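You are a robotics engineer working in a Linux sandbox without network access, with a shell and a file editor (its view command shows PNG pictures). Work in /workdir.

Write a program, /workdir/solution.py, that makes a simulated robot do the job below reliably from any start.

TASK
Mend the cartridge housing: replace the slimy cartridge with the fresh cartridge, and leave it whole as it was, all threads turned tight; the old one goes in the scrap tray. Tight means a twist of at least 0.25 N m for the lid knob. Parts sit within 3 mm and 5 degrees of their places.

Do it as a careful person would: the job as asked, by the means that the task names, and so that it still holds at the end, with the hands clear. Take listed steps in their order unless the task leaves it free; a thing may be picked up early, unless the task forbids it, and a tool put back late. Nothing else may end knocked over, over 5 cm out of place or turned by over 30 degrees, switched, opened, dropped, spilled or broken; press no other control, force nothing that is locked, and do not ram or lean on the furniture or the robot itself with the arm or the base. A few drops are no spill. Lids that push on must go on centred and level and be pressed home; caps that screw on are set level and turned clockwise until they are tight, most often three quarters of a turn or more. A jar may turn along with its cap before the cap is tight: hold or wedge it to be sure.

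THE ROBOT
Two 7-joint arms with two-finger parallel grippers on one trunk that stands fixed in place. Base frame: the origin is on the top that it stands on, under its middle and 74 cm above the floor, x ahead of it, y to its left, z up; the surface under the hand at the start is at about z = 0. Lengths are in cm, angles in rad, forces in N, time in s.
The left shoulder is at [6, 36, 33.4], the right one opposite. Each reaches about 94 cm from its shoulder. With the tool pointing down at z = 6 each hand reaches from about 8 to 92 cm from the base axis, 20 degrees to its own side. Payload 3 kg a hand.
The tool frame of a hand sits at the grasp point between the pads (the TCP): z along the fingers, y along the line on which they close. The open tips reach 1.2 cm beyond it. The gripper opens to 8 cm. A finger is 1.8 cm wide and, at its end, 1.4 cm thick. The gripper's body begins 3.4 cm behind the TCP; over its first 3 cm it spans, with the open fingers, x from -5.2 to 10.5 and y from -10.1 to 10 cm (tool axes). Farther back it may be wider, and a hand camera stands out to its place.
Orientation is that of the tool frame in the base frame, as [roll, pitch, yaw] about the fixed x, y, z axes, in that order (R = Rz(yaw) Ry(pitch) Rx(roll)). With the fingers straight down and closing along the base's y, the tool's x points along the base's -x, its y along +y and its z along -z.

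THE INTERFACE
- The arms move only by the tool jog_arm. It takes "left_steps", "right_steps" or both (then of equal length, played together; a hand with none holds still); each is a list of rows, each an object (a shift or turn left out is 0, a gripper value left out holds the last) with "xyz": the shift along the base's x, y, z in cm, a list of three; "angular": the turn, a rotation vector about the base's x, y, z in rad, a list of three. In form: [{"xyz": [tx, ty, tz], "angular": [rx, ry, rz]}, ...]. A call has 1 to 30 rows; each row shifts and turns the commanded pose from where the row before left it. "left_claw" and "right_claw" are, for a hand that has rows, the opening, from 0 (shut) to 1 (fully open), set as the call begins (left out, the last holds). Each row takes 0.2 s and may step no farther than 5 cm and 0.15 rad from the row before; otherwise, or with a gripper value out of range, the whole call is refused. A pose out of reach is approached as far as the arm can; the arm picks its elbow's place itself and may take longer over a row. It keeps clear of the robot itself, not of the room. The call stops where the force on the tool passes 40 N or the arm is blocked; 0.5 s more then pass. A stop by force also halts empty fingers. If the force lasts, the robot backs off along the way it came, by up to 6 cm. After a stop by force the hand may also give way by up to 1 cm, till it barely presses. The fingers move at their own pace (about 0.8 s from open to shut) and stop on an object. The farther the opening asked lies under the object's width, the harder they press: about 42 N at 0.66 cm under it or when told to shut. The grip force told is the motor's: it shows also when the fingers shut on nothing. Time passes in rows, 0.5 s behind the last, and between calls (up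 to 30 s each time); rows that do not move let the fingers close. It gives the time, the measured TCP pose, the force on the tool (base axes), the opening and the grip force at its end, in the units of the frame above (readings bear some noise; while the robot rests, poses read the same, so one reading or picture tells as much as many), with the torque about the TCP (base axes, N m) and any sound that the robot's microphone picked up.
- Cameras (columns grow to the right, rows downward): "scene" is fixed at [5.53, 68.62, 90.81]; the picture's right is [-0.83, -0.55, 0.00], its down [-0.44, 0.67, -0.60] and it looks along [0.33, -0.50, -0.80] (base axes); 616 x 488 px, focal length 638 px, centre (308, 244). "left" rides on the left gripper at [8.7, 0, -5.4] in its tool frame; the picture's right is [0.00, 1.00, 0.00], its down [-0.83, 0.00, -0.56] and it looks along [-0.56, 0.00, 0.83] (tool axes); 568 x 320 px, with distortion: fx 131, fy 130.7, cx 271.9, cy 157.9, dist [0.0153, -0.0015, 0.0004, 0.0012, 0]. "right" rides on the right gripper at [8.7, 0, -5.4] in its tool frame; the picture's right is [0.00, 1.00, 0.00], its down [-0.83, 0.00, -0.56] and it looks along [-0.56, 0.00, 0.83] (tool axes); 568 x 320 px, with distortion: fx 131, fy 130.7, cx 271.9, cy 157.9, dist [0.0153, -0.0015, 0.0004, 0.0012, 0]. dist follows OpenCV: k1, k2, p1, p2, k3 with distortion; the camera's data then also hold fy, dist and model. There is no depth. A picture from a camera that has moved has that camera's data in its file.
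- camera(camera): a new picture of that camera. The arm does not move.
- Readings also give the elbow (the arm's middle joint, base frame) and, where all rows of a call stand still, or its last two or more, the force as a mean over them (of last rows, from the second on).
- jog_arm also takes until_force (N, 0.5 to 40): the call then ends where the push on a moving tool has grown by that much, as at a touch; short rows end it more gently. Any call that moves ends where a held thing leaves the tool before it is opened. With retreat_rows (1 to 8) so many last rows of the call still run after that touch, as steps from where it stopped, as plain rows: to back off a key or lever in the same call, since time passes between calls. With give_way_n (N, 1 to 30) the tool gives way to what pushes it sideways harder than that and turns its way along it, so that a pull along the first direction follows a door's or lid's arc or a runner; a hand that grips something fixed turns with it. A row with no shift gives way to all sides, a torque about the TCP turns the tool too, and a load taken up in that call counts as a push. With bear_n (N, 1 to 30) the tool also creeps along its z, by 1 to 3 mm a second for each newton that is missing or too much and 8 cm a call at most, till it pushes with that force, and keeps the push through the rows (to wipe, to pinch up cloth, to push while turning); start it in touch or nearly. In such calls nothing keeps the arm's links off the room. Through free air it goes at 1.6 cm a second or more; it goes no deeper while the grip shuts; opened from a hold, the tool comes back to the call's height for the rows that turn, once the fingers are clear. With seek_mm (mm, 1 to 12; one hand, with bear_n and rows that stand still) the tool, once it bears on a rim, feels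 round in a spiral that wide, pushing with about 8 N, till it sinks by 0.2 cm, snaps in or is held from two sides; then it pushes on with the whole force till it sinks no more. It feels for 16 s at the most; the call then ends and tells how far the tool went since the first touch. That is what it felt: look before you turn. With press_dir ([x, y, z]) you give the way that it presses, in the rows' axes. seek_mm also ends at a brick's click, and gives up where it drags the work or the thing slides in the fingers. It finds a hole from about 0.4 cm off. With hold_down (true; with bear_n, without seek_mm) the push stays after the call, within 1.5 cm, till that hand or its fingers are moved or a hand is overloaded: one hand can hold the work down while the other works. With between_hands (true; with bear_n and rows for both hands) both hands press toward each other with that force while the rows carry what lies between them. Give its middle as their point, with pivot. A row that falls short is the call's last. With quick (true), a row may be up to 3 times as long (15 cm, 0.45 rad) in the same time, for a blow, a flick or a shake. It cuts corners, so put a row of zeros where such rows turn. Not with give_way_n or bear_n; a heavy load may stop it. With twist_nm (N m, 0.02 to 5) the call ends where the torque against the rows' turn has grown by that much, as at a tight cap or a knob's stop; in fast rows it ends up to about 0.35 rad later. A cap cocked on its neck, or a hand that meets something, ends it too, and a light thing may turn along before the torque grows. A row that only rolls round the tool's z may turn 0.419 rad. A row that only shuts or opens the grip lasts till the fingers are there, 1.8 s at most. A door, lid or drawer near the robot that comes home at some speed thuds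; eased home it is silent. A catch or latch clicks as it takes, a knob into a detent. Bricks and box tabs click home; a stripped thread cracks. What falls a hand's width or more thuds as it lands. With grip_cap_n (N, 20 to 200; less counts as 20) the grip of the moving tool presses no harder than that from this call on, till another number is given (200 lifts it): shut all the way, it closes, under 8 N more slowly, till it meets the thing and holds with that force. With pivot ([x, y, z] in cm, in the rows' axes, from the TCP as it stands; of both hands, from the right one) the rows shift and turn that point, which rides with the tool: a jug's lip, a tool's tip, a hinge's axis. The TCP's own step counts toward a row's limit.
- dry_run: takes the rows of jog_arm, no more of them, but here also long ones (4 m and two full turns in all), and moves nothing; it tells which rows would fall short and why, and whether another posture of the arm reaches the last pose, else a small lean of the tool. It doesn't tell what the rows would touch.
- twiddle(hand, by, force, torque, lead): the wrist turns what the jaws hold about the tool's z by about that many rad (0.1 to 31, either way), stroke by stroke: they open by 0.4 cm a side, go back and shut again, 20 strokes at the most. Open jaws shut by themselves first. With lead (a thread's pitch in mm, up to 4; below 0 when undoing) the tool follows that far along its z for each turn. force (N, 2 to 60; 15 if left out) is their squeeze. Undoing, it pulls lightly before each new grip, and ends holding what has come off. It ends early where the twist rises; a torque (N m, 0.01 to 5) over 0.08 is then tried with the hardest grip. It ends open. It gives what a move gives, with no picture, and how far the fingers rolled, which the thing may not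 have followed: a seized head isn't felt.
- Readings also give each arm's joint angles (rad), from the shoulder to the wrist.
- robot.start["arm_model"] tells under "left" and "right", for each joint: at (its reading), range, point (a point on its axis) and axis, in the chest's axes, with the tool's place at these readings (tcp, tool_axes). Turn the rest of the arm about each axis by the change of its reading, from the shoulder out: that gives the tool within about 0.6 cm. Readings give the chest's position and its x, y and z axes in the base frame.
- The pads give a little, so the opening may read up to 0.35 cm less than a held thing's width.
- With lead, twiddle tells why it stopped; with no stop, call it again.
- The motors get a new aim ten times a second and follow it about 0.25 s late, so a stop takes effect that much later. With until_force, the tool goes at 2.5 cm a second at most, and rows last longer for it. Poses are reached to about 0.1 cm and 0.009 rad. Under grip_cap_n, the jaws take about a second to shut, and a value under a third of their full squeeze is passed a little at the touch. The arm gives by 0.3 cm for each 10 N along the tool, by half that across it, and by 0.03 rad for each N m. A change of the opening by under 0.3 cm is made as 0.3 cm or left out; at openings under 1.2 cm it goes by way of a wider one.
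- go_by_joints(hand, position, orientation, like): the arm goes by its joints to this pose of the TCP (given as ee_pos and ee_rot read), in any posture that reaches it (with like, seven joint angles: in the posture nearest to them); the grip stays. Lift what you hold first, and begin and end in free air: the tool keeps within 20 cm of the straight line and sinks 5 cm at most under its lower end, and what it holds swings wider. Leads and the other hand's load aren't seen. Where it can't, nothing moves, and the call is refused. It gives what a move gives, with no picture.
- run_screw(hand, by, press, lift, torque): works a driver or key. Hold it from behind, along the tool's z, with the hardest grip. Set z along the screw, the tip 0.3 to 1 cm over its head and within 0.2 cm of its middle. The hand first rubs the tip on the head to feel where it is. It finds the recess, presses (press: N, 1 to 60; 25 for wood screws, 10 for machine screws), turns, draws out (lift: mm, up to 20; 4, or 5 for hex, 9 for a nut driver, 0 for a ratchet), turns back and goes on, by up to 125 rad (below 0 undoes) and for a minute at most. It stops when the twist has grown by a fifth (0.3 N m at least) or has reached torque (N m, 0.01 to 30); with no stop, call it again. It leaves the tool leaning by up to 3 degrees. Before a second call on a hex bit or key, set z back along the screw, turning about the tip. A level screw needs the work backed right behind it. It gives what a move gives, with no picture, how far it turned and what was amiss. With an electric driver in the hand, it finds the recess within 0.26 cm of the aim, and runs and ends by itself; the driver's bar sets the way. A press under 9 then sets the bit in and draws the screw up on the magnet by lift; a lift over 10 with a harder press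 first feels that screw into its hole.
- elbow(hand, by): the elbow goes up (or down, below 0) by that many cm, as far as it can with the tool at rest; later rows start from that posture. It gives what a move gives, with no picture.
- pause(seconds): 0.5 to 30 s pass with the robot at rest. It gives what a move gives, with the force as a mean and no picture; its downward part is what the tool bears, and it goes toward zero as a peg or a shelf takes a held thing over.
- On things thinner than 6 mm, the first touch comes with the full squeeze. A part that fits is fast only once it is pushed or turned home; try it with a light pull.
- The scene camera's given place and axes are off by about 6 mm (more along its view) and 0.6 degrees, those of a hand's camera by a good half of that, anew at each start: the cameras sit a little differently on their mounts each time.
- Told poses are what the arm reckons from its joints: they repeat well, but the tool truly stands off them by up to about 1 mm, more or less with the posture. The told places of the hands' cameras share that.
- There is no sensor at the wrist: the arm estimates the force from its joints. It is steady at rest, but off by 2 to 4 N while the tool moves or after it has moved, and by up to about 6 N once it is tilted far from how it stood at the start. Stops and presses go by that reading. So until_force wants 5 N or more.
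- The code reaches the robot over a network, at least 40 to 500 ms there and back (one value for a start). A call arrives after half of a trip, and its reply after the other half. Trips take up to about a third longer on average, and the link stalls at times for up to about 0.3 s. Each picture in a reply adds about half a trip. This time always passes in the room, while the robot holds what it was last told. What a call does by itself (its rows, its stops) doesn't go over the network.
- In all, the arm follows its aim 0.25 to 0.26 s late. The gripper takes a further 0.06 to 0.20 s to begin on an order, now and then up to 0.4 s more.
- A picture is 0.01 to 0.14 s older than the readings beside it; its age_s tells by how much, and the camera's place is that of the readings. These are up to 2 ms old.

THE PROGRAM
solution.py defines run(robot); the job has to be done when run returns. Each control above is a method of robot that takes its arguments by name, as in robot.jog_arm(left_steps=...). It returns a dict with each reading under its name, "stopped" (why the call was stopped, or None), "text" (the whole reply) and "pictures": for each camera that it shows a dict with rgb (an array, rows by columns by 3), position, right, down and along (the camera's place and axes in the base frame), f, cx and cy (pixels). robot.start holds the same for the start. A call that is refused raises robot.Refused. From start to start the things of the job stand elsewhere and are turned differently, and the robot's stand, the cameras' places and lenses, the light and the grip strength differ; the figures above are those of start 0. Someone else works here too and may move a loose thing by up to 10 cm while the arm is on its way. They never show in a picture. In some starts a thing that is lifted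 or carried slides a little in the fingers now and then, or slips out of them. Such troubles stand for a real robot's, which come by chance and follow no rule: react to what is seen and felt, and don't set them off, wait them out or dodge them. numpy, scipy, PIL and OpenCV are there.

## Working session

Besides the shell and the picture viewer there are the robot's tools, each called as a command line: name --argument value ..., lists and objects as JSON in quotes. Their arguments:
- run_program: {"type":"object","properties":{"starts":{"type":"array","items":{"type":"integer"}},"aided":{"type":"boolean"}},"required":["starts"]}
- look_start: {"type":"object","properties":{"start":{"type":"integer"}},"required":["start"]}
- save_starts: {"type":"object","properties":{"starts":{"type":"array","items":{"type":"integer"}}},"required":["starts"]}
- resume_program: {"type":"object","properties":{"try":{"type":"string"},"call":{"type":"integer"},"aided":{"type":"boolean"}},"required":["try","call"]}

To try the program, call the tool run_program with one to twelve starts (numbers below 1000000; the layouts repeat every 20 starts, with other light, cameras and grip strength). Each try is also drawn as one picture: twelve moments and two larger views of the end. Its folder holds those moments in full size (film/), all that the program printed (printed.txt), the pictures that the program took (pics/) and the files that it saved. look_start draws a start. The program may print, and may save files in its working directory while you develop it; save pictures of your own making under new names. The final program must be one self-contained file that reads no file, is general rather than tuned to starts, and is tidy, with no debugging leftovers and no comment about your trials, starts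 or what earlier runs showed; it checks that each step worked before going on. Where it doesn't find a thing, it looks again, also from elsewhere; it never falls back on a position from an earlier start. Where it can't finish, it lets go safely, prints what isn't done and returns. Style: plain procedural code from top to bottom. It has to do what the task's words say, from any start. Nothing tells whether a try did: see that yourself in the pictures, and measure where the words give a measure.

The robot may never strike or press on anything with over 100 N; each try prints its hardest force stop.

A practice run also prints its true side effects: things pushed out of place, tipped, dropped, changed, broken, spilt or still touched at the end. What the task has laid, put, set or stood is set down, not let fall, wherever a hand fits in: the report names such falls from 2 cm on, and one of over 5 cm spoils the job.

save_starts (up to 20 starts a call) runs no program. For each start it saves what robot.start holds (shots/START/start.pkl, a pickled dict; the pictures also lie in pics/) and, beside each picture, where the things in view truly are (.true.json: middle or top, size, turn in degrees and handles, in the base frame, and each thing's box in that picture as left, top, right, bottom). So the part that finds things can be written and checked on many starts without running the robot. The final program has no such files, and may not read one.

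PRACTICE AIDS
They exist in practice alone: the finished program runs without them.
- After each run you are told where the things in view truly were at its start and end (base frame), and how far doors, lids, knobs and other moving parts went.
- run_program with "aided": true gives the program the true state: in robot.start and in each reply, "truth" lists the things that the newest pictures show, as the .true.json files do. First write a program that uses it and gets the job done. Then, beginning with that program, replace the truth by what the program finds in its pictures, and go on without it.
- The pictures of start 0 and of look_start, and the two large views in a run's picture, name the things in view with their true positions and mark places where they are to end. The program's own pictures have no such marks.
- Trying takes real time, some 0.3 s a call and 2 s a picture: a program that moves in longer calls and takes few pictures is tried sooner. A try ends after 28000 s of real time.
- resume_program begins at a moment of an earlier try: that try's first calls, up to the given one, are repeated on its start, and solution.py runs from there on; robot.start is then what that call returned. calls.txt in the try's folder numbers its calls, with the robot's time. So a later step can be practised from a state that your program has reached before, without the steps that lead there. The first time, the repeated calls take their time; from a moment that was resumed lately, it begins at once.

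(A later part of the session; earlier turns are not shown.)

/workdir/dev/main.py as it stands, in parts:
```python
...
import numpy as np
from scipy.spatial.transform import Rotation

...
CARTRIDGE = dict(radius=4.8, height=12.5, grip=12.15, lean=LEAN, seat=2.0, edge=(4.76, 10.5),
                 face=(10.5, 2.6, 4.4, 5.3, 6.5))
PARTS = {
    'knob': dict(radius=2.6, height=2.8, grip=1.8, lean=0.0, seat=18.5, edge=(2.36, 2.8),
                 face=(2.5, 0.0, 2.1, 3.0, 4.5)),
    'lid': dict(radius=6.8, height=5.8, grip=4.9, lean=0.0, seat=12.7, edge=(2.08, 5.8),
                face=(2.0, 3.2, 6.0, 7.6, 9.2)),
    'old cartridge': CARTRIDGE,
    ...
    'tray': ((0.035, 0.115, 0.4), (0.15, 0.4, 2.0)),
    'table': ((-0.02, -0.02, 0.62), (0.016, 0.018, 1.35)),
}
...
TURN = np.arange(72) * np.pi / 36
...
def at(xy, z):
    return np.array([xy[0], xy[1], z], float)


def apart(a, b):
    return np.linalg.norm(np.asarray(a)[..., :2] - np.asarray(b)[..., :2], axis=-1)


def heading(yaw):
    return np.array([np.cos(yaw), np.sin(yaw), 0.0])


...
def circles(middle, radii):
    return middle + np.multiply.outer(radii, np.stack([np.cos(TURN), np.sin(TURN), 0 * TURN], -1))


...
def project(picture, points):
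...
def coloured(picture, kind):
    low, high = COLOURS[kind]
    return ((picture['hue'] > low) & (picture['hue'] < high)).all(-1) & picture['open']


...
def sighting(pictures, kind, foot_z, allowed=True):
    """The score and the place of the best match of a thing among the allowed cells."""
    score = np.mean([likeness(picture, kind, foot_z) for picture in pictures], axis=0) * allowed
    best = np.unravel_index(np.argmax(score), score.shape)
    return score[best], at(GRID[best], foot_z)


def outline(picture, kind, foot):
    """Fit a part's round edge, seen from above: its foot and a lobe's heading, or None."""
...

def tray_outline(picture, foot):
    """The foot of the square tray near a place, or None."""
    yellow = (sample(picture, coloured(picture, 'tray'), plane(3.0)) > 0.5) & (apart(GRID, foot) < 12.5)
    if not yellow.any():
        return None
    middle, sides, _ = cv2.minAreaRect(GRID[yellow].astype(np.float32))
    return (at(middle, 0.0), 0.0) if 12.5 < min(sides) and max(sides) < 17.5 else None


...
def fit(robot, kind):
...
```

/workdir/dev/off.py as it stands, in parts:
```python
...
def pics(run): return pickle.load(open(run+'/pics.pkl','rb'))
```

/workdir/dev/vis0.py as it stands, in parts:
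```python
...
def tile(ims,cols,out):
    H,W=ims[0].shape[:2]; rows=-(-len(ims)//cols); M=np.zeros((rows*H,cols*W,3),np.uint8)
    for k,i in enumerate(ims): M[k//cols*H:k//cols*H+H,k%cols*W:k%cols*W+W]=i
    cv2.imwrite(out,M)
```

View /workdir/pics/m.png

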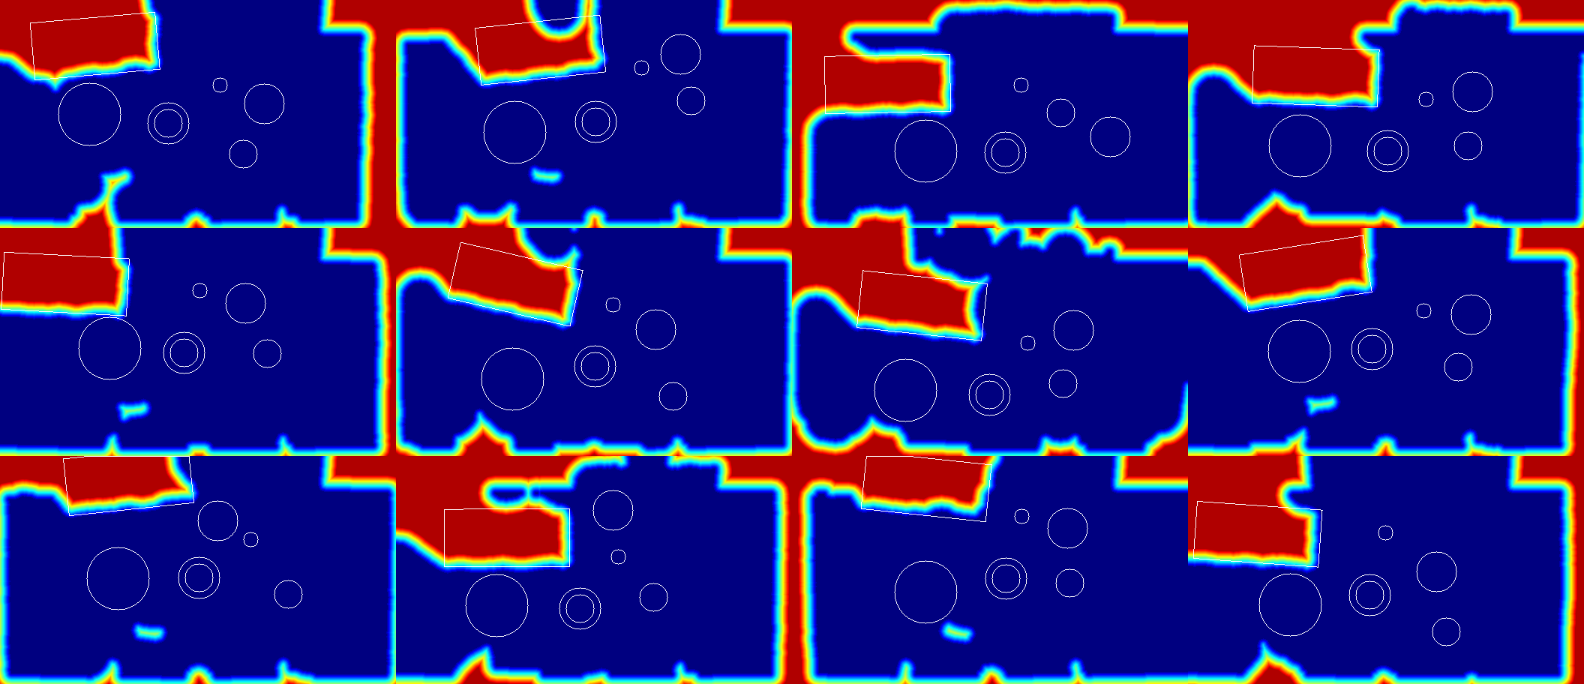

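View /workdir/pics/m2.png

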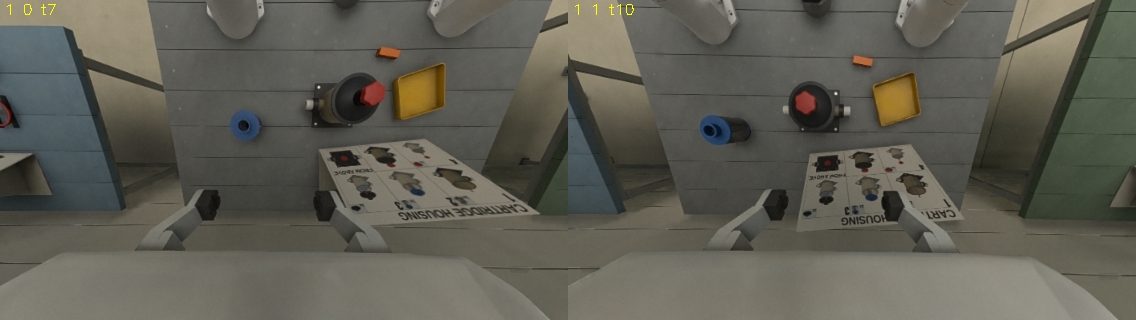

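```bash
cd /workdir; python - <<'E'
s=open('dev/main.py').read()
s=s.replace("from scipy.spatial.transform import Rotation","from scipy.optimize import minimize\nfrom scipy.spatial.transform import Rotation")
s=s.replace("""face=(10.5, 2.6, 4.4, 5.3, 6.5))
PARTS""","""face=(10.5, 2.6, 4.4, 5.3, 6.5), shape=((4.75, 0), (4.75, 10.5), (2.15, 10.5), (2.15, 12.5)),
                 rests=(0, 90))
PARTS""")
s=s.replace("""grip=1.8, lean=0.0, seat=18.5, edge=(2.36, 2.8),
                 face=(2.5, 0.0, 2.1, 3.0, 4.5)),""","""grip=2.0, lean=0.0, seat=18.5, edge=(2.36, 2.8),
                 face=(2.5, 0.0, 2.1, 3.0, 4.5), shape=((1.4, 0), (1.4, 1.2), (2.3, 1.2), (2.3, 2.7)),
                 rests=(0, 48, 90, 180)),""")
s=s.replace("""face=(2.0, 3.2, 6.0, 7.6, 9.2)),""","""face=(2.0, 3.2, 6.0, 7.6, 9.2), rests=(0, 136, 180),
                shape=((5.5, 0), (5.5, 0.8), (6.8, 0.8), (6.8, 1.35), (5.8, 1.35), (2.15, 3.6), (2.15, 5.8))),""")
s=s.replace("""    'table': ((""","""    'dark': ((-0.15, -0.15, 0.0), (0.1, 0.2, 0.6)),
    'table': ((""")
a=s.index("def tray_outline")
s=s[:a]+'''def resting(kind, place, toward, tilt):
    """The foot and the axis of a part that leans towards a heading, its middle over a place on a surface."""
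    up = heading(toward) * np.sin(tilt) + [0, 0, np.cos(tilt)]
    foot = place - up * PARTS[kind]['height'] / 2
    foot[2] = place[2] + max(radius * abs(np.sin(tilt)) - height * up[2] for radius, height in PARTS[kind]['shape'])
    return foot, up


def silhouette(picture, kind, foot, up):
    upright = np.array([circles([0, 0, height], radius)[::3] for radius, height in PARTS[kind]['shape']])
    turn = Rotation.from_euler('ZY', [np.arctan2(up[1], up[0]), np.arccos(up[2])]).as_matrix()
    rings = (np.stack(project(picture, foot + upright @ turn.T), -1) * 16).astype(np.int32)
    mask = np.zeros(picture['open'].shape, np.uint8)
    for pair in zip(rings, rings[1:]):
        cv2.fillConvexPoly(mask, cv2.convexHull(np.vstack(pair)), 1, shift=4)
    return mask


def lie_of(pictures, kind, place):
    """Match a part's silhouette to some pictures: its foot, its axis and the share that matches."""
    masks = [(coloured(picture, kind) | (coloured(picture, 'dark') & (kind != 'knob'))).astype(np.uint8)
             for picture in pictures]
    seen = [picture['open'].astype(np.uint8) for picture in pictures]

    def counts(guess, tilt):
        foot, up = resting(kind, place + [guess[0], guess[1], guess[3]], guess[2], tilt)
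        drawn = [silhouette(picture, kind, foot, up) for picture in pictures]
        return [sum(cv2.countNonZero(a & b) for a, b in zip(drawn, layers)) for layers in (masks, seen)]

    def mismatch(guess, tilt):
        hits, area = counts(guess, tilt)
        return (area - 2 * hits) / size + 0.05 * abs(guess[3])

    def improved(guess, tilt, effort):
        simplex = guess + np.vstack([np.zeros(4), np.diag([0.6, 0.6, 0.3, 0.2])])
        found = minimize(mismatch, guess, (tilt,), 'Nelder-Mead', options={'initial_simplex': simplex, 'maxfev': effort})
        return found.fun, found.x, tilt

    size = max(counts(np.zeros(4), 0.0)[1], 1)
    fits = [improved(np.array([0.0, 0.0, toward, 0.0]), tilt, 40) for tilt in np.radians(PARTS[kind]['rests'])
            for toward in (TURN[::9] if np.sin(tilt) > 0.1 else [0.0])]
    fits = [improved(guess, tilt, 150) for _, guess, tilt in sorted(fits, key=lambda fit: fit[0])[:4]]
    _, guess, tilt = min(fits, key=lambda fit: fit[0])
    hits, area = counts(guess, tilt)
    return (*resting(kind, place + [guess[0], guess[1], guess[3]], guess[2], tilt), hits / max(area, 1))


'''+s[a:]
open('dev/main.py','w').write(s)
E
cat > /tmp/t7.py <<'E'
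import sys,time; sys.path.insert(0,'dev'); from off import *
ims=[]
for run in sorted(glob.glob('runs/018_*')):
    P=pics(run)
    for i,p in enumerate(P):
        if p['tag'] not in sys.argv[1].split(','): continue
        kind,name={'dknob0':('knob','lid knob'),'dlid0':('lid','housing lid'),'dfresh0':('fresh cartridge','fresh cartridge')}[p['tag']]
        t=T(p,name)
        if not t: continue
        Q=[q for q in P[i:i+3] if q['tag'][:-1]==p['tag'][:-1]]; ps=[pic(q) for q in Q]
        if kind.startswith('fresh') and t['tilt']<10: continue
        sc,f=M.sighting(ps,kind,0.0,M.apart(M.GRID,t['centre'])<10)
        o=M.outline(ps[0],kind,M.sighting(ps[:1],kind,0.0,M.apart(M.GRID,t['centre'])<10)[1])
        t0=time.time(); foot,up,q=M.lie_of(ps,kind,f if sc>.3 else M.at(t['centre'],0)); c=foot+up*M.PARTS[kind]['height']/2
        print(run[4:],kind,'tilt',t['tilt'],'%.0f'%np.degrees(np.arccos(up[2])),'sc %.2f'%sc,'err',c-t['centre'],'q %.2f'%q,'outl',o and o[0][2].round(2),'cam',ps[0]['position']-t['centre'],'%.1fs'%(time.time()-t0))
        if t['tilt']>10:
          for pp in ps:
            im=np.clip(pp['rgb'][...,::-1]*130,0,255).astype(np.uint8); m=M.silhouette(pp,kind,foot,up); u,v=M.project(pp,c); w=30 if kind=='knob' else 50
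            im=cv2.resize(cv2.getRectSubPix(im,(2*w,2*w),(int(u),int(v))),(200,200),interpolation=cv2.INTER_CUBIC); m=cv2.resize(cv2.getRectSubPix(m*255,(2*w,2*w),(int(u),int(v))),(200,200))
            cv2.drawContours(im,cv2.findContours((m>127).astype(np.uint8),0,1)[0],-1,(0,255,255),1); ims.append(im)
tile(ims,9,'pics/m.png')
E
python /tmp/t7.py dknob0,dlid0,dfresh0
```

```text
/018_start11 knob tilt 0 0 sc 0.72 err [ 0.49 -0.04  0.04] q 0.98 outl 0.06 cam [ 0.02  0.13 24.58] 0.5s
/018_start11 knob tilt 180 180 sc 0.87 err [-0.38 -0.37 -0.04] q 0.97 outl -1.02 cam [-0.11  0.08 24.55] 0.5s
/018_start11 lid tilt 180 180 sc 0.76 err [ 0.25  0.49 -0.01] q 0.95 outl None cam [-20.32   9.44  42.06] 0.4s
/018_start15 lid tilt 136 136 sc 0.83 err [-0.39 -0.25  0.01] q 0.97 outl None cam [-20.09  16.63  41.46] 0.4s
/018_start16 knob tilt 0 0 sc 0.75 err [-0.02 -0.07  0.15] q 0.99 outl 0.48 cam [-0.14 -0.06 24.59] 0.5s
/018_start16 knob tilt 0 0 sc 0.74 err [-0.06  0.01  0.06] q 0.98 outl 0.48 cam [-0.08  0.04 24.55] 0.6s
/018_start16 knob tilt 180 0 sc 0.85 err [-0.23 -0.18 -0.24] q 0.97 outl -0.62 cam [-0.05  0.05 24.53] 0.6s
/018_start16 knob tilt 180 180 sc 0.73 err [-0.1   0.06  0.01] q 0.97 outl -0.57 cam [-0.08  0.08 24.61] 0.6s
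/018_start16 lid tilt 136 136 sc 0.77 err [ 0.05 -0.23 -0.03] q 0.97 outl None cam [-12.49  10.62  41.39] 0.4s
/018_start18 lid tilt 0 0 sc 0.98 err [ 0.09 -0.33 -0.  ] q 0.91 outl None cam [-27.9   10.89  42.09] 0.4s
/018_start24 knob tilt 0 0 sc 0.76 err [ 0.44 -0.29  0.  ] q 0.99 outl 0.19 cam [ 0.03 -0.04 24.58] 0.6s
/018_start24 knob tilt 0 0 sc 0.75 err [ 0.48 -0.32  0.06] q 0.99 outl 0.22 cam [ 0.07 -0.06 24.6 ] 0.6s
/018_start24 knob tilt 180 180 sc 0.93 err [ 0.38 -0.32 -0.09] q 0.98 outl -0.79 cam [ 0.02  0.   24.63] 0.6s
/018_start24 lid tilt 0 0 sc 0.98 err [ 0.32 -0.39  0.  ] q 0.96 outl None cam [-28.86  10.95  42.12] 0.4s
/018_start26 knob tilt 0 180 sc 0.76 err [ 0.67 -0.37  0.07] q 0.99 outl -0.72 cam [ 0.06  0.08 24.31] 0.6s
/018_start26 knob tilt 0 180 sc 0.75 err [ 0.6  -0.37  0.06] q 0.99 outl -0.85 cam [ 0.03  0.13 24.3 ] 0.6s
/018_start26 knob tilt 180 180 sc 0.72 err [ 0.63 -0.5  -0.35] q 0.96 outl -1.79 cam [ 0.06  0.01 24.37] 0.6s
/018_start26 lid tilt 0 0 sc 0.63 err [0.02 0.07 0.  ] q 0.94 outl -2.7 cam [-38.33   3.01  41.87] 0.4s
/018_start8 lid tilt 180 180 sc 0.94 err [-0.49  0.09 -0.08] q 0.91 outl None cam [-15.18  13.05  42.07] 0.4s
```

View /workdir/pics/m.png

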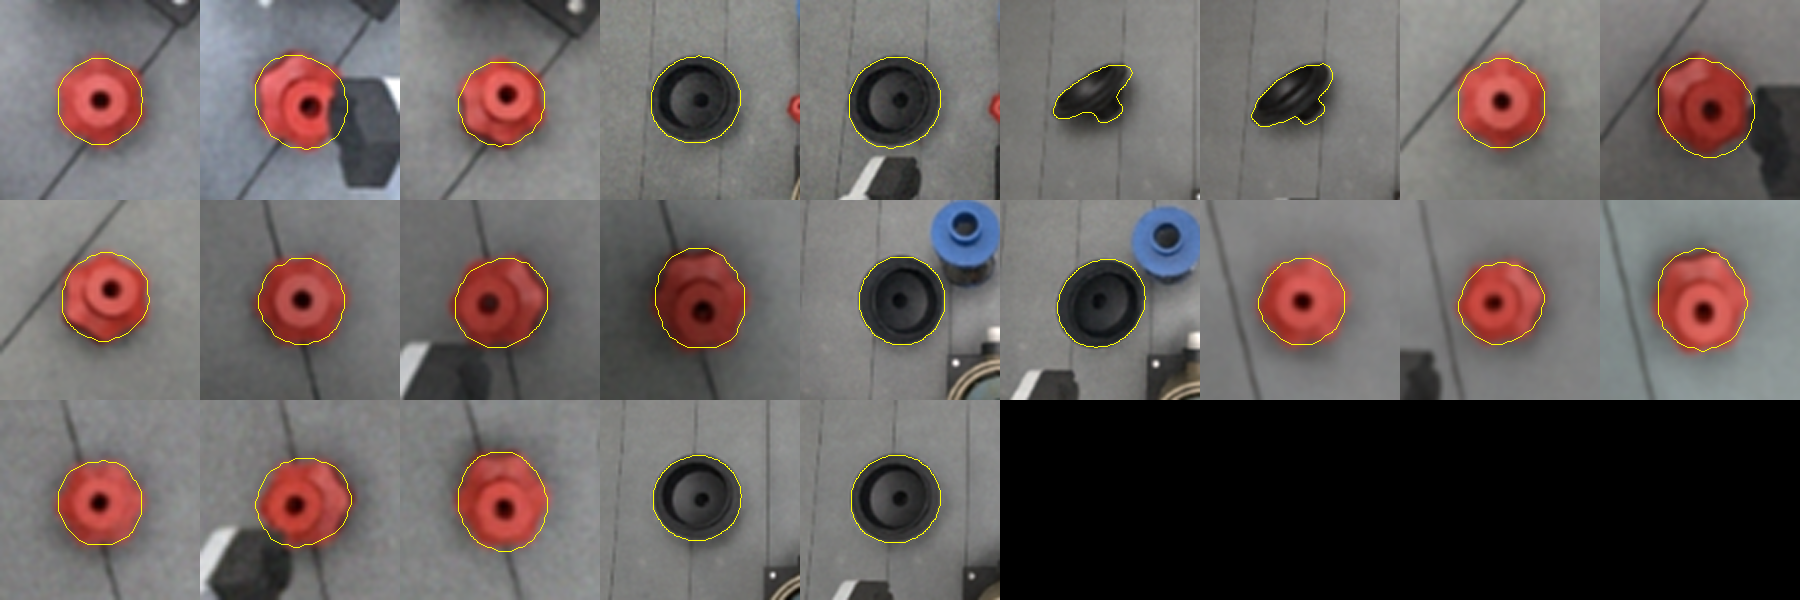

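```bash
cd /workdir && wc -l dev/main.py && sed -n 1,330p dev/main.py
```

```text
746 dev/main.py
"""Swap the cartridge of the housing.

Knob and lid are set aside, the slimy cartridge goes into the tray and the fresh one
into the tank, then the lid is seated and the knob turned tight. Lengths are in cm.
A hand's pose is (place, yaw, lean): the hand leans back towards the heading of its yaw.
"""
import cv2
import numpy as np
from scipy.optimize import minimize
from scipy.spatial.transform import Rotation

SHOULDER = {'left': np.array([6.0, 36.0]), 'right': np.array([6.0, -36.0])}
PARK = {'left': np.array([28.0, 62.0, 45.0]), 'right': np.array([28.0, -62.0, 45.0])}
MIDDLE_YAW = {'left': -0.8, 'right': 0.8}  # middle of the wrist's range, from the arm's bearing
CAMERA_IN_TOOL = np.array([8.7, 0.0, -5.4])
LEAN = 0.715  # the camera looks down, and the palm clears the tank's rod
FAR_LIMIT = 72.0  # the hands stay in front of the wall
ROD_TOP = 19.7
TRAY_FLOOR = 0.4
STILL = {'xyz': [0.0, 0.0, 0.0]}

# Heights count from a part's foot. seat: the foot's height in the housing. edge: radius and height
# of the rim that is measured. face: height of the coloured top, and a ring on it and one around it.
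CARTRIDGE = dict(radius=4.8, height=12.5, grip=12.15, lean=LEAN, seat=2.0, edge=(4.76, 10.5),
                 face=(10.5, 2.6, 4.4, 5.3, 6.5), shape=((4.75, 0), (4.75, 10.5), (2.15, 10.5), (2.15, 12.5)),
                 rests=(0, 90))
PARTS = {
    'knob': dict(radius=2.6, height=2.8, grip=2.0, lean=0.0, seat=18.5, edge=(2.36, 2.8),
                 face=(2.5, 0.0, 2.1, 3.0, 4.5), shape=((1.4, 0), (1.4, 1.2), (2.3, 1.2), (2.3, 2.7)),
                 rests=(0, 48, 90, 180)),
    'lid': dict(radius=6.8, height=5.8, grip=4.9, lean=0.0, seat=12.7, edge=(2.08, 5.8),
                face=(2.0, 3.2, 6.0, 7.6, 9.2), rests=(0, 136, 180),
                shape=((5.5, 0), (5.5, 0.8), (6.8, 0.8), (6.8, 1.35), (5.8, 1.35), (2.15, 3.6), (2.15, 5.8))),
    'old cartridge': CARTRIDGE,
    'fresh cartridge': CARTRIDGE,
    'tank': dict(radius=7.2, height=13.5, seat=0.0, edge=(6.03, 13.5), face=(13.5, 5.0, 6.7, 7.5, 9.0)),
    'tray': dict(radius=10.5, height=3.0, seat=0.0, face=(3.0, 6.0, 7.8, 11.0, 13.0)),
}
# Ranges of (red - green) / sum, (green - blue) / sum and brightness, all against the bare table.
COLOURS = {
    'knob': ((0.15, -0.06, 0.2), (1.0, 0.06, 2.0)),
    'lid': ((-0.03, -0.04, 0.0), (0.03, 0.03, 0.64)),
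    'old cartridge': ((-0.15, -0.05, 0.3), (-0.02, 0.07, 1.3)),
    'fresh cartridge': ((-0.3, -0.4, 0.3), (-0.035, -0.075, 2.0)),
    'tank': ((0.005, 0.022, 0.2), (0.06, 0.125, 1.5)),
    'tray': ((0.035, 0.115, 0.4), (0.15, 0.4, 2.0)),
    'dark': ((-0.15, -0.15, 0.0), (0.1, 0.2, 0.6)),
    'table': ((-0.02, -0.02, 0.62), (0.016, 0.018, 1.35)),
}
# The mix of red, green and blue that falls most from a part's top to what lies beyond its edge.
CONTRAST = {'knob': (1, -1, 0), 'lid': (1, 1, 1), 'old cartridge': (-1, 1, 0),
            'fresh cartridge': (-1, 0, 1), 'tank': (1, 1, 1)}

CELL = 0.25
GRID = np.stack(np.meshgrid(np.arange(0.0, 76.0, CELL), np.arange(-66.0, 66.0, CELL), indexing='ij'), -1)
TURN = np.arange(72) * np.pi / 36
HAND = np.array(
    [(0, y, z) for y, z in ((-4.5, 1), (4.5, 1), (-7, -2), (7, -2))]
    + [(x, y, z) for x, z in ((-3, -3.4), (3, -3.4), (-4, -6.5), (4, -6.5)) for y in (-10, -6, -2, 2, 6, 10)]
    + [(x, y, z) for x in (-5.2, 7, 10.5) for y in (-3, 3) for z in (-4.2, -8)]
    + [(6.5 * np.cos(a), 6.5 * np.sin(a), z) for a in TURN[::9] for z in (-12, -17, -22, -28)])

readings = {}  # the robot's newest readings
where = {}  # the place of each thing's foot
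mounted = []  # the parts in the housing, from the bottom up
lobe = {}  # the heading of one of the knob's six lobes
camera_shift = {}  # each hand camera's error, in its tool frame
room = {}  # the table's clutter


class Stuck(Exception):
    pass


# Geometry

def at(xy, z):
    return np.array([xy[0], xy[1], z], float)


def apart(a, b):
    return np.linalg.norm(np.asarray(a)[..., :2] - np.asarray(b)[..., :2], axis=-1)


def heading(yaw):
    return np.array([np.cos(yaw), np.sin(yaw), 0.0])


def bearing(hand, place):
    return np.arctan2(place[1] - SHOULDER[hand][1], place[0] - SHOULDER[hand][0])


def attitude(yaw, lean):
    return Rotation.from_euler('ZY', [yaw, lean + np.pi])


def plane(z):
    return np.dstack([GRID, np.full(GRID.shape[:2], z)])


def circles(middle, radii):
    return middle + np.multiply.outer(radii, np.stack([np.cos(TURN), np.sin(TURN), 0 * TURN], -1))


def off_line(points, a, b):
    """The level distance of points from the stretch between a and b."""
    span = b[:2] - a[:2]
    share = np.clip((points[..., :2] - a[:2]) @ span / (span @ span + 1e-9), 0, 1)
    return apart(points, a[:2] + share[..., None] * span)


def obstacles(but=None):
    """Everything on the table as upright cylinders: rows of x, y, radius, top."""
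    rows = [(*foot[:2], PARTS[kind]['radius'], foot[2] + PARTS[kind]['height'])
            for kind, foot in where.items() if kind != but]
    if 'tank' in where:
        rows += [(*where['tank'][:2], 0.6, ROD_TOP), (*where['tank'][:2], 11.5, 6.0)]
    if 'clutter' not in room:
        return np.array([(35.0, 0.0, 100.0, 30.0)])
    tops = room['clutter'][::8, ::8]
    return np.vstack([rows, np.column_stack([GRID[::8, ::8][tops > 0], np.ones((tops > 0).sum()), tops[tops > 0]])])


def tallest(a, b, reach, but=None):
    """The top of the tallest thing within reach of the stretch between a and b."""
    things = obstacles(but)
    return things[off_line(things, a, b) < things[:, 2] + reach, 3].max(initial=0.0)


def crowding(target, but):
    """How badly the hand at this pose crowds the things on the table and the wall."""
    place, yaw, lean = target
    points = place + attitude(yaw, lean).apply(HAND)
    things = obstacles(but)
    beside = np.maximum(apart(points[:, None], things) - things[:, 2], 0)
    gap = np.hypot(beside, np.maximum(points[:, None, 2] - things[:, 3], 0)).min(1)
    return (np.maximum(3.0 - gap, 0) ** 2).sum() / 4 + 10 * np.maximum(points[:, 0] - FAR_LIMIT, 0).sum()


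# Moving

def pose(hand):
    place = np.array(readings[hand + '_ee_pos'], float)
    axes = Rotation.from_euler('xyz', readings[hand + '_ee_rot']).as_matrix()
    yaw = np.arctan2(-axes[0, 1], axes[1, 1])
    lean = np.arctan2(-axes[:, 2] @ heading(yaw), -axes[2, 2])
    wound = bearing(hand, place) - readings[hand + '_joint angles'][6]
    return place, yaw + 2 * np.pi * np.round((wound - yaw) / (2 * np.pi)), lean


def rows_through(hand, way, step, turn):
    """Rows that lead from the hand's pose through the poses of a way, with a halt at each."""
    place, yaw, lean = pose(hand)
    before = Rotation.from_euler('xyz', readings[hand + '_ee_rot'])
    rows = []
    for to_place, to_yaw, to_lean in way:
        count = int(max(np.linalg.norm(to_place - place) / step, np.hypot(to_yaw - yaw, to_lean - lean) / turn)) + 1
        for share in np.arange(1, count + 1) / count:
            after = attitude(yaw + share * (to_yaw - yaw), lean + share * (to_lean - lean))
            rows.append({'xyz': ((to_place - place) / count).tolist(),
                         'angular': (after * before.inv()).as_rotvec().tolist()})
            before = after
        rows.append(STILL)
        place, yaw, lean = to_place, to_yaw, to_lean
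    return rows


def move(robot, hand, way, step=3.5, **options):
    """Go through the poses of a way. True if the hand got to the last."""
    rows = rows_through(hand, way, step, 0.11) + [STILL]
    for first in range(0, len(rows), 30):
        readings.update(robot.jog_arm(**{hand + '_steps': rows[first:first + 30]}, **options))
        if readings['stopped']:
            return False
    place, yaw, lean = pose(hand)
    return np.linalg.norm(place - way[-1][0]) < 0.5 and np.hypot(yaw - way[-1][1], lean - way[-1][2]) < 0.06


def in_reach(robot, hand, way):
    rows = [row for row in rows_through(hand, way, 30.0, 0.6) if row is not STILL]
    return 'every row is in reach' in robot.dry_run(**{hand + '_steps': rows})['text']


def feel_down(robot, hand, target, step=1.0):
    """Sink to a pose, stopping at a touch. True if nothing was in the way."""
    for _ in range(4):
        before = pose(hand)[0][2]
        if move(robot, hand, [target], step, until_force=8):
            return True
        if before - pose(hand)[0][2] < 0.3 or 'left the tool' in (readings['stopped'] or ''):
            break
    return False


def jaws(robot, hand, opening):
    readings.update(robot.jog_arm(**{hand + '_steps': [STILL] * 4, hand + '_claw': opening / 8.0}))


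def holds(hand):
    return 3.3 < readings[hand + '_finger_gap'] < 5.4 and readings[hand + '_grip_force'] > 5


def raised(target, z):
    return at(target[0], max(target[0][2], z)), target[1], target[2]


def way_over(start, target):
    """The way of an empty hand up, across and to above the target."""
    z = max(tallest(start[0], target[0], 13.0) + 3.0, 17.0)
    return [raised(start, z), raised(target, z)]


def yaws(hand, place, first=0.0, step=np.pi / 12):
    """The yaws first + n * step that the wrist allows at a place."""
    every = first + step * np.arange(-60, 61)
    return every[np.abs(every - bearing(hand, place) - MIDDLE_YAW[hand]) < 2.6]


def best_way(robot, hand, targets, way_to, but, liked_yaw):
    """The way to that of the targets which leaves most room and is in reach, or None."""
    def cost(target):
        place, yaw, _ = target
        wound = abs(yaw - bearing(hand, place) - MIDDLE_YAW[hand])
        return crowding(target, but) + 0.5 * abs(yaw - liked_yaw) + max(wound - 1.5, 0) + 0.2 * place[2]

    for target in sorted(targets, key=cost)[:30]:
        way = way_to(target)
        if in_reach(robot, hand, way):
            return way
    return None


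def park(robot, hand):
    if np.linalg.norm(pose(hand)[0] - PARK[hand]) < 2.0:
        return
    target = (PARK[hand], 0.0, 0.0)
    if not move(robot, hand, way_over(pose(hand), target), **{hand + '_claw': 1.0}):
        move(robot, hand, [raised(pose(hand), 40.0)])
        readings.update(robot.go_by_joints(hand=hand, position=PARK[hand].tolist(), orientation=[np.pi, 0.0, np.pi],
                                           like=robot.start[hand + '_joint angles']))
    if np.linalg.norm(pose(hand)[0] - PARK[hand]) > 5.0:
        raise Stuck('the %s hand cannot get out of the way' % hand)


def other(hand):
    return 'left' if hand == 'right' else 'right'


def go(robot, hand, targets, liked_yaw=None):
    """Take the empty hand to the best of some poses, the other hand parked."""
    park(robot, other(hand))
    for _ in range(3):
        start = pose(hand)
        way = best_way(robot, hand, targets, lambda target: way_over(start, target) + [target], None,
                       start[1] if liked_yaw is None else liked_yaw)
        if way and move(robot, hand, way[:-1], **{hand + '_claw': 1.0}):
            if way[-1][0][2] < pose(hand)[0][2] - 0.3:
                feel_down(robot, hand, way[-1])
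            return
        park(robot, hand)
    raise Stuck('a place to look from is out of reach')


# Reading pictures

def project(picture, points):
    rays = points - picture['position']
    depth = np.maximum(rays @ picture['along'], 1e-3)
    x, y = rays @ picture['right'] / depth, rays @ picture['down'] / depth
    k1, k2, p1, p2, k3 = picture['dist']
    r2 = np.minimum(x * x + y * y, 9.0)
    gain = 1 + r2 * (k1 + r2 * (k2 + r2 * k3))
    u = picture['f'] * (x * gain + 2 * p1 * x * y + p2 * (r2 + 2 * x * x)) + picture['cx']
    v = picture['fy'] * (y * gain + p1 * (r2 + 2 * y * y) + 2 * p2 * x * y) + picture['cy']
    return u.astype(np.float32), v.astype(np.float32)


def sample(picture, image, points):
    """The values of an image, laid over the picture, at points in the room."""
    return cv2.remap(image.astype(np.float32), *project(picture, points), cv2.INTER_LINEAR, borderValue=0)


def snap(robot, hand):
    """A picture from a hand, with its colours measured against the table's."""
    picture = dict(robot.camera(camera=hand)['pictures'][hand])
    tool = Rotation.from_euler('xyz', readings[hand + '_ee_rot'])
    picture['position'] = picture['position'] + tool.apply(camera_shift.get(hand, np.zeros(3)))
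    rgb = picture['rgb'].astype(np.float32)
    v, u = np.indices(rgb.shape[:2]) - np.array([picture['cy'], picture['cx']])[:, None, None]
    picture['open'] = (v < 22) | ((v < 85) & (np.abs(u) < 40))  # not behind the gripper
    table = plane(0.0)[40:240:4, 84:444:4]
    rgb /= np.median(sample(picture, rgb, table)[sample(picture, picture['open'], table) > 0.99], axis=0)
    red, green, blue = cv2.split(cv2.GaussianBlur(rgb, (0, 0), 1.0))
    total = red + green + blue + 0.05
    picture['rgb'] = rgb
    picture['hue'] = np.dstack([(red - green) / total, (green - blue) / total, total / 3])
    return picture


def coloured(picture, kind):
    low, high = COLOURS[kind]
    return ((picture['hue'] > low) & (picture['hue'] < high)).all(-1) & picture['open']


def disc(outer, inner=0.0):
    steps = np.arange(-int(outer / CELL), int(outer / CELL) + 1) * CELL
    radius = np.hypot(*np.meshgrid(steps, steps))
    return ((radius >= inner) & (radius <= outer)).astype(np.uint8)


def ring_mean(values, inner, outer):
    ring = disc(outer, inner).astype(np.float32)
    return cv2.filter2D(values, -1, ring / ring.sum(), borderType=cv2.BORDER_CONSTANT)


def likeness(picture, kind, foot_z):
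    """For each cell of the table, how much the picture looks like that thing standing there."""
    height, *rings = PARTS[kind]['face']
    colour = sample(picture, coloured(picture, kind), plane(foot_z + height))
    return ring_mean(colour, *rings[:2]) - ring_mean(colour, *rings[2:])


def sighting(pictures, kind, foot_z, allowed=True):
    """The score and the place of the best match of a thing among the allowed cells."""
    score = np.mean([likeness(picture, kind, foot_z) for picture in pictures], axis=0) * allowed
    best = np.unravel_index(np.argmax(score), score.shape)
    return score[best], at(GRID[best], foot_z)


def outline(picture, kind, foot):
```

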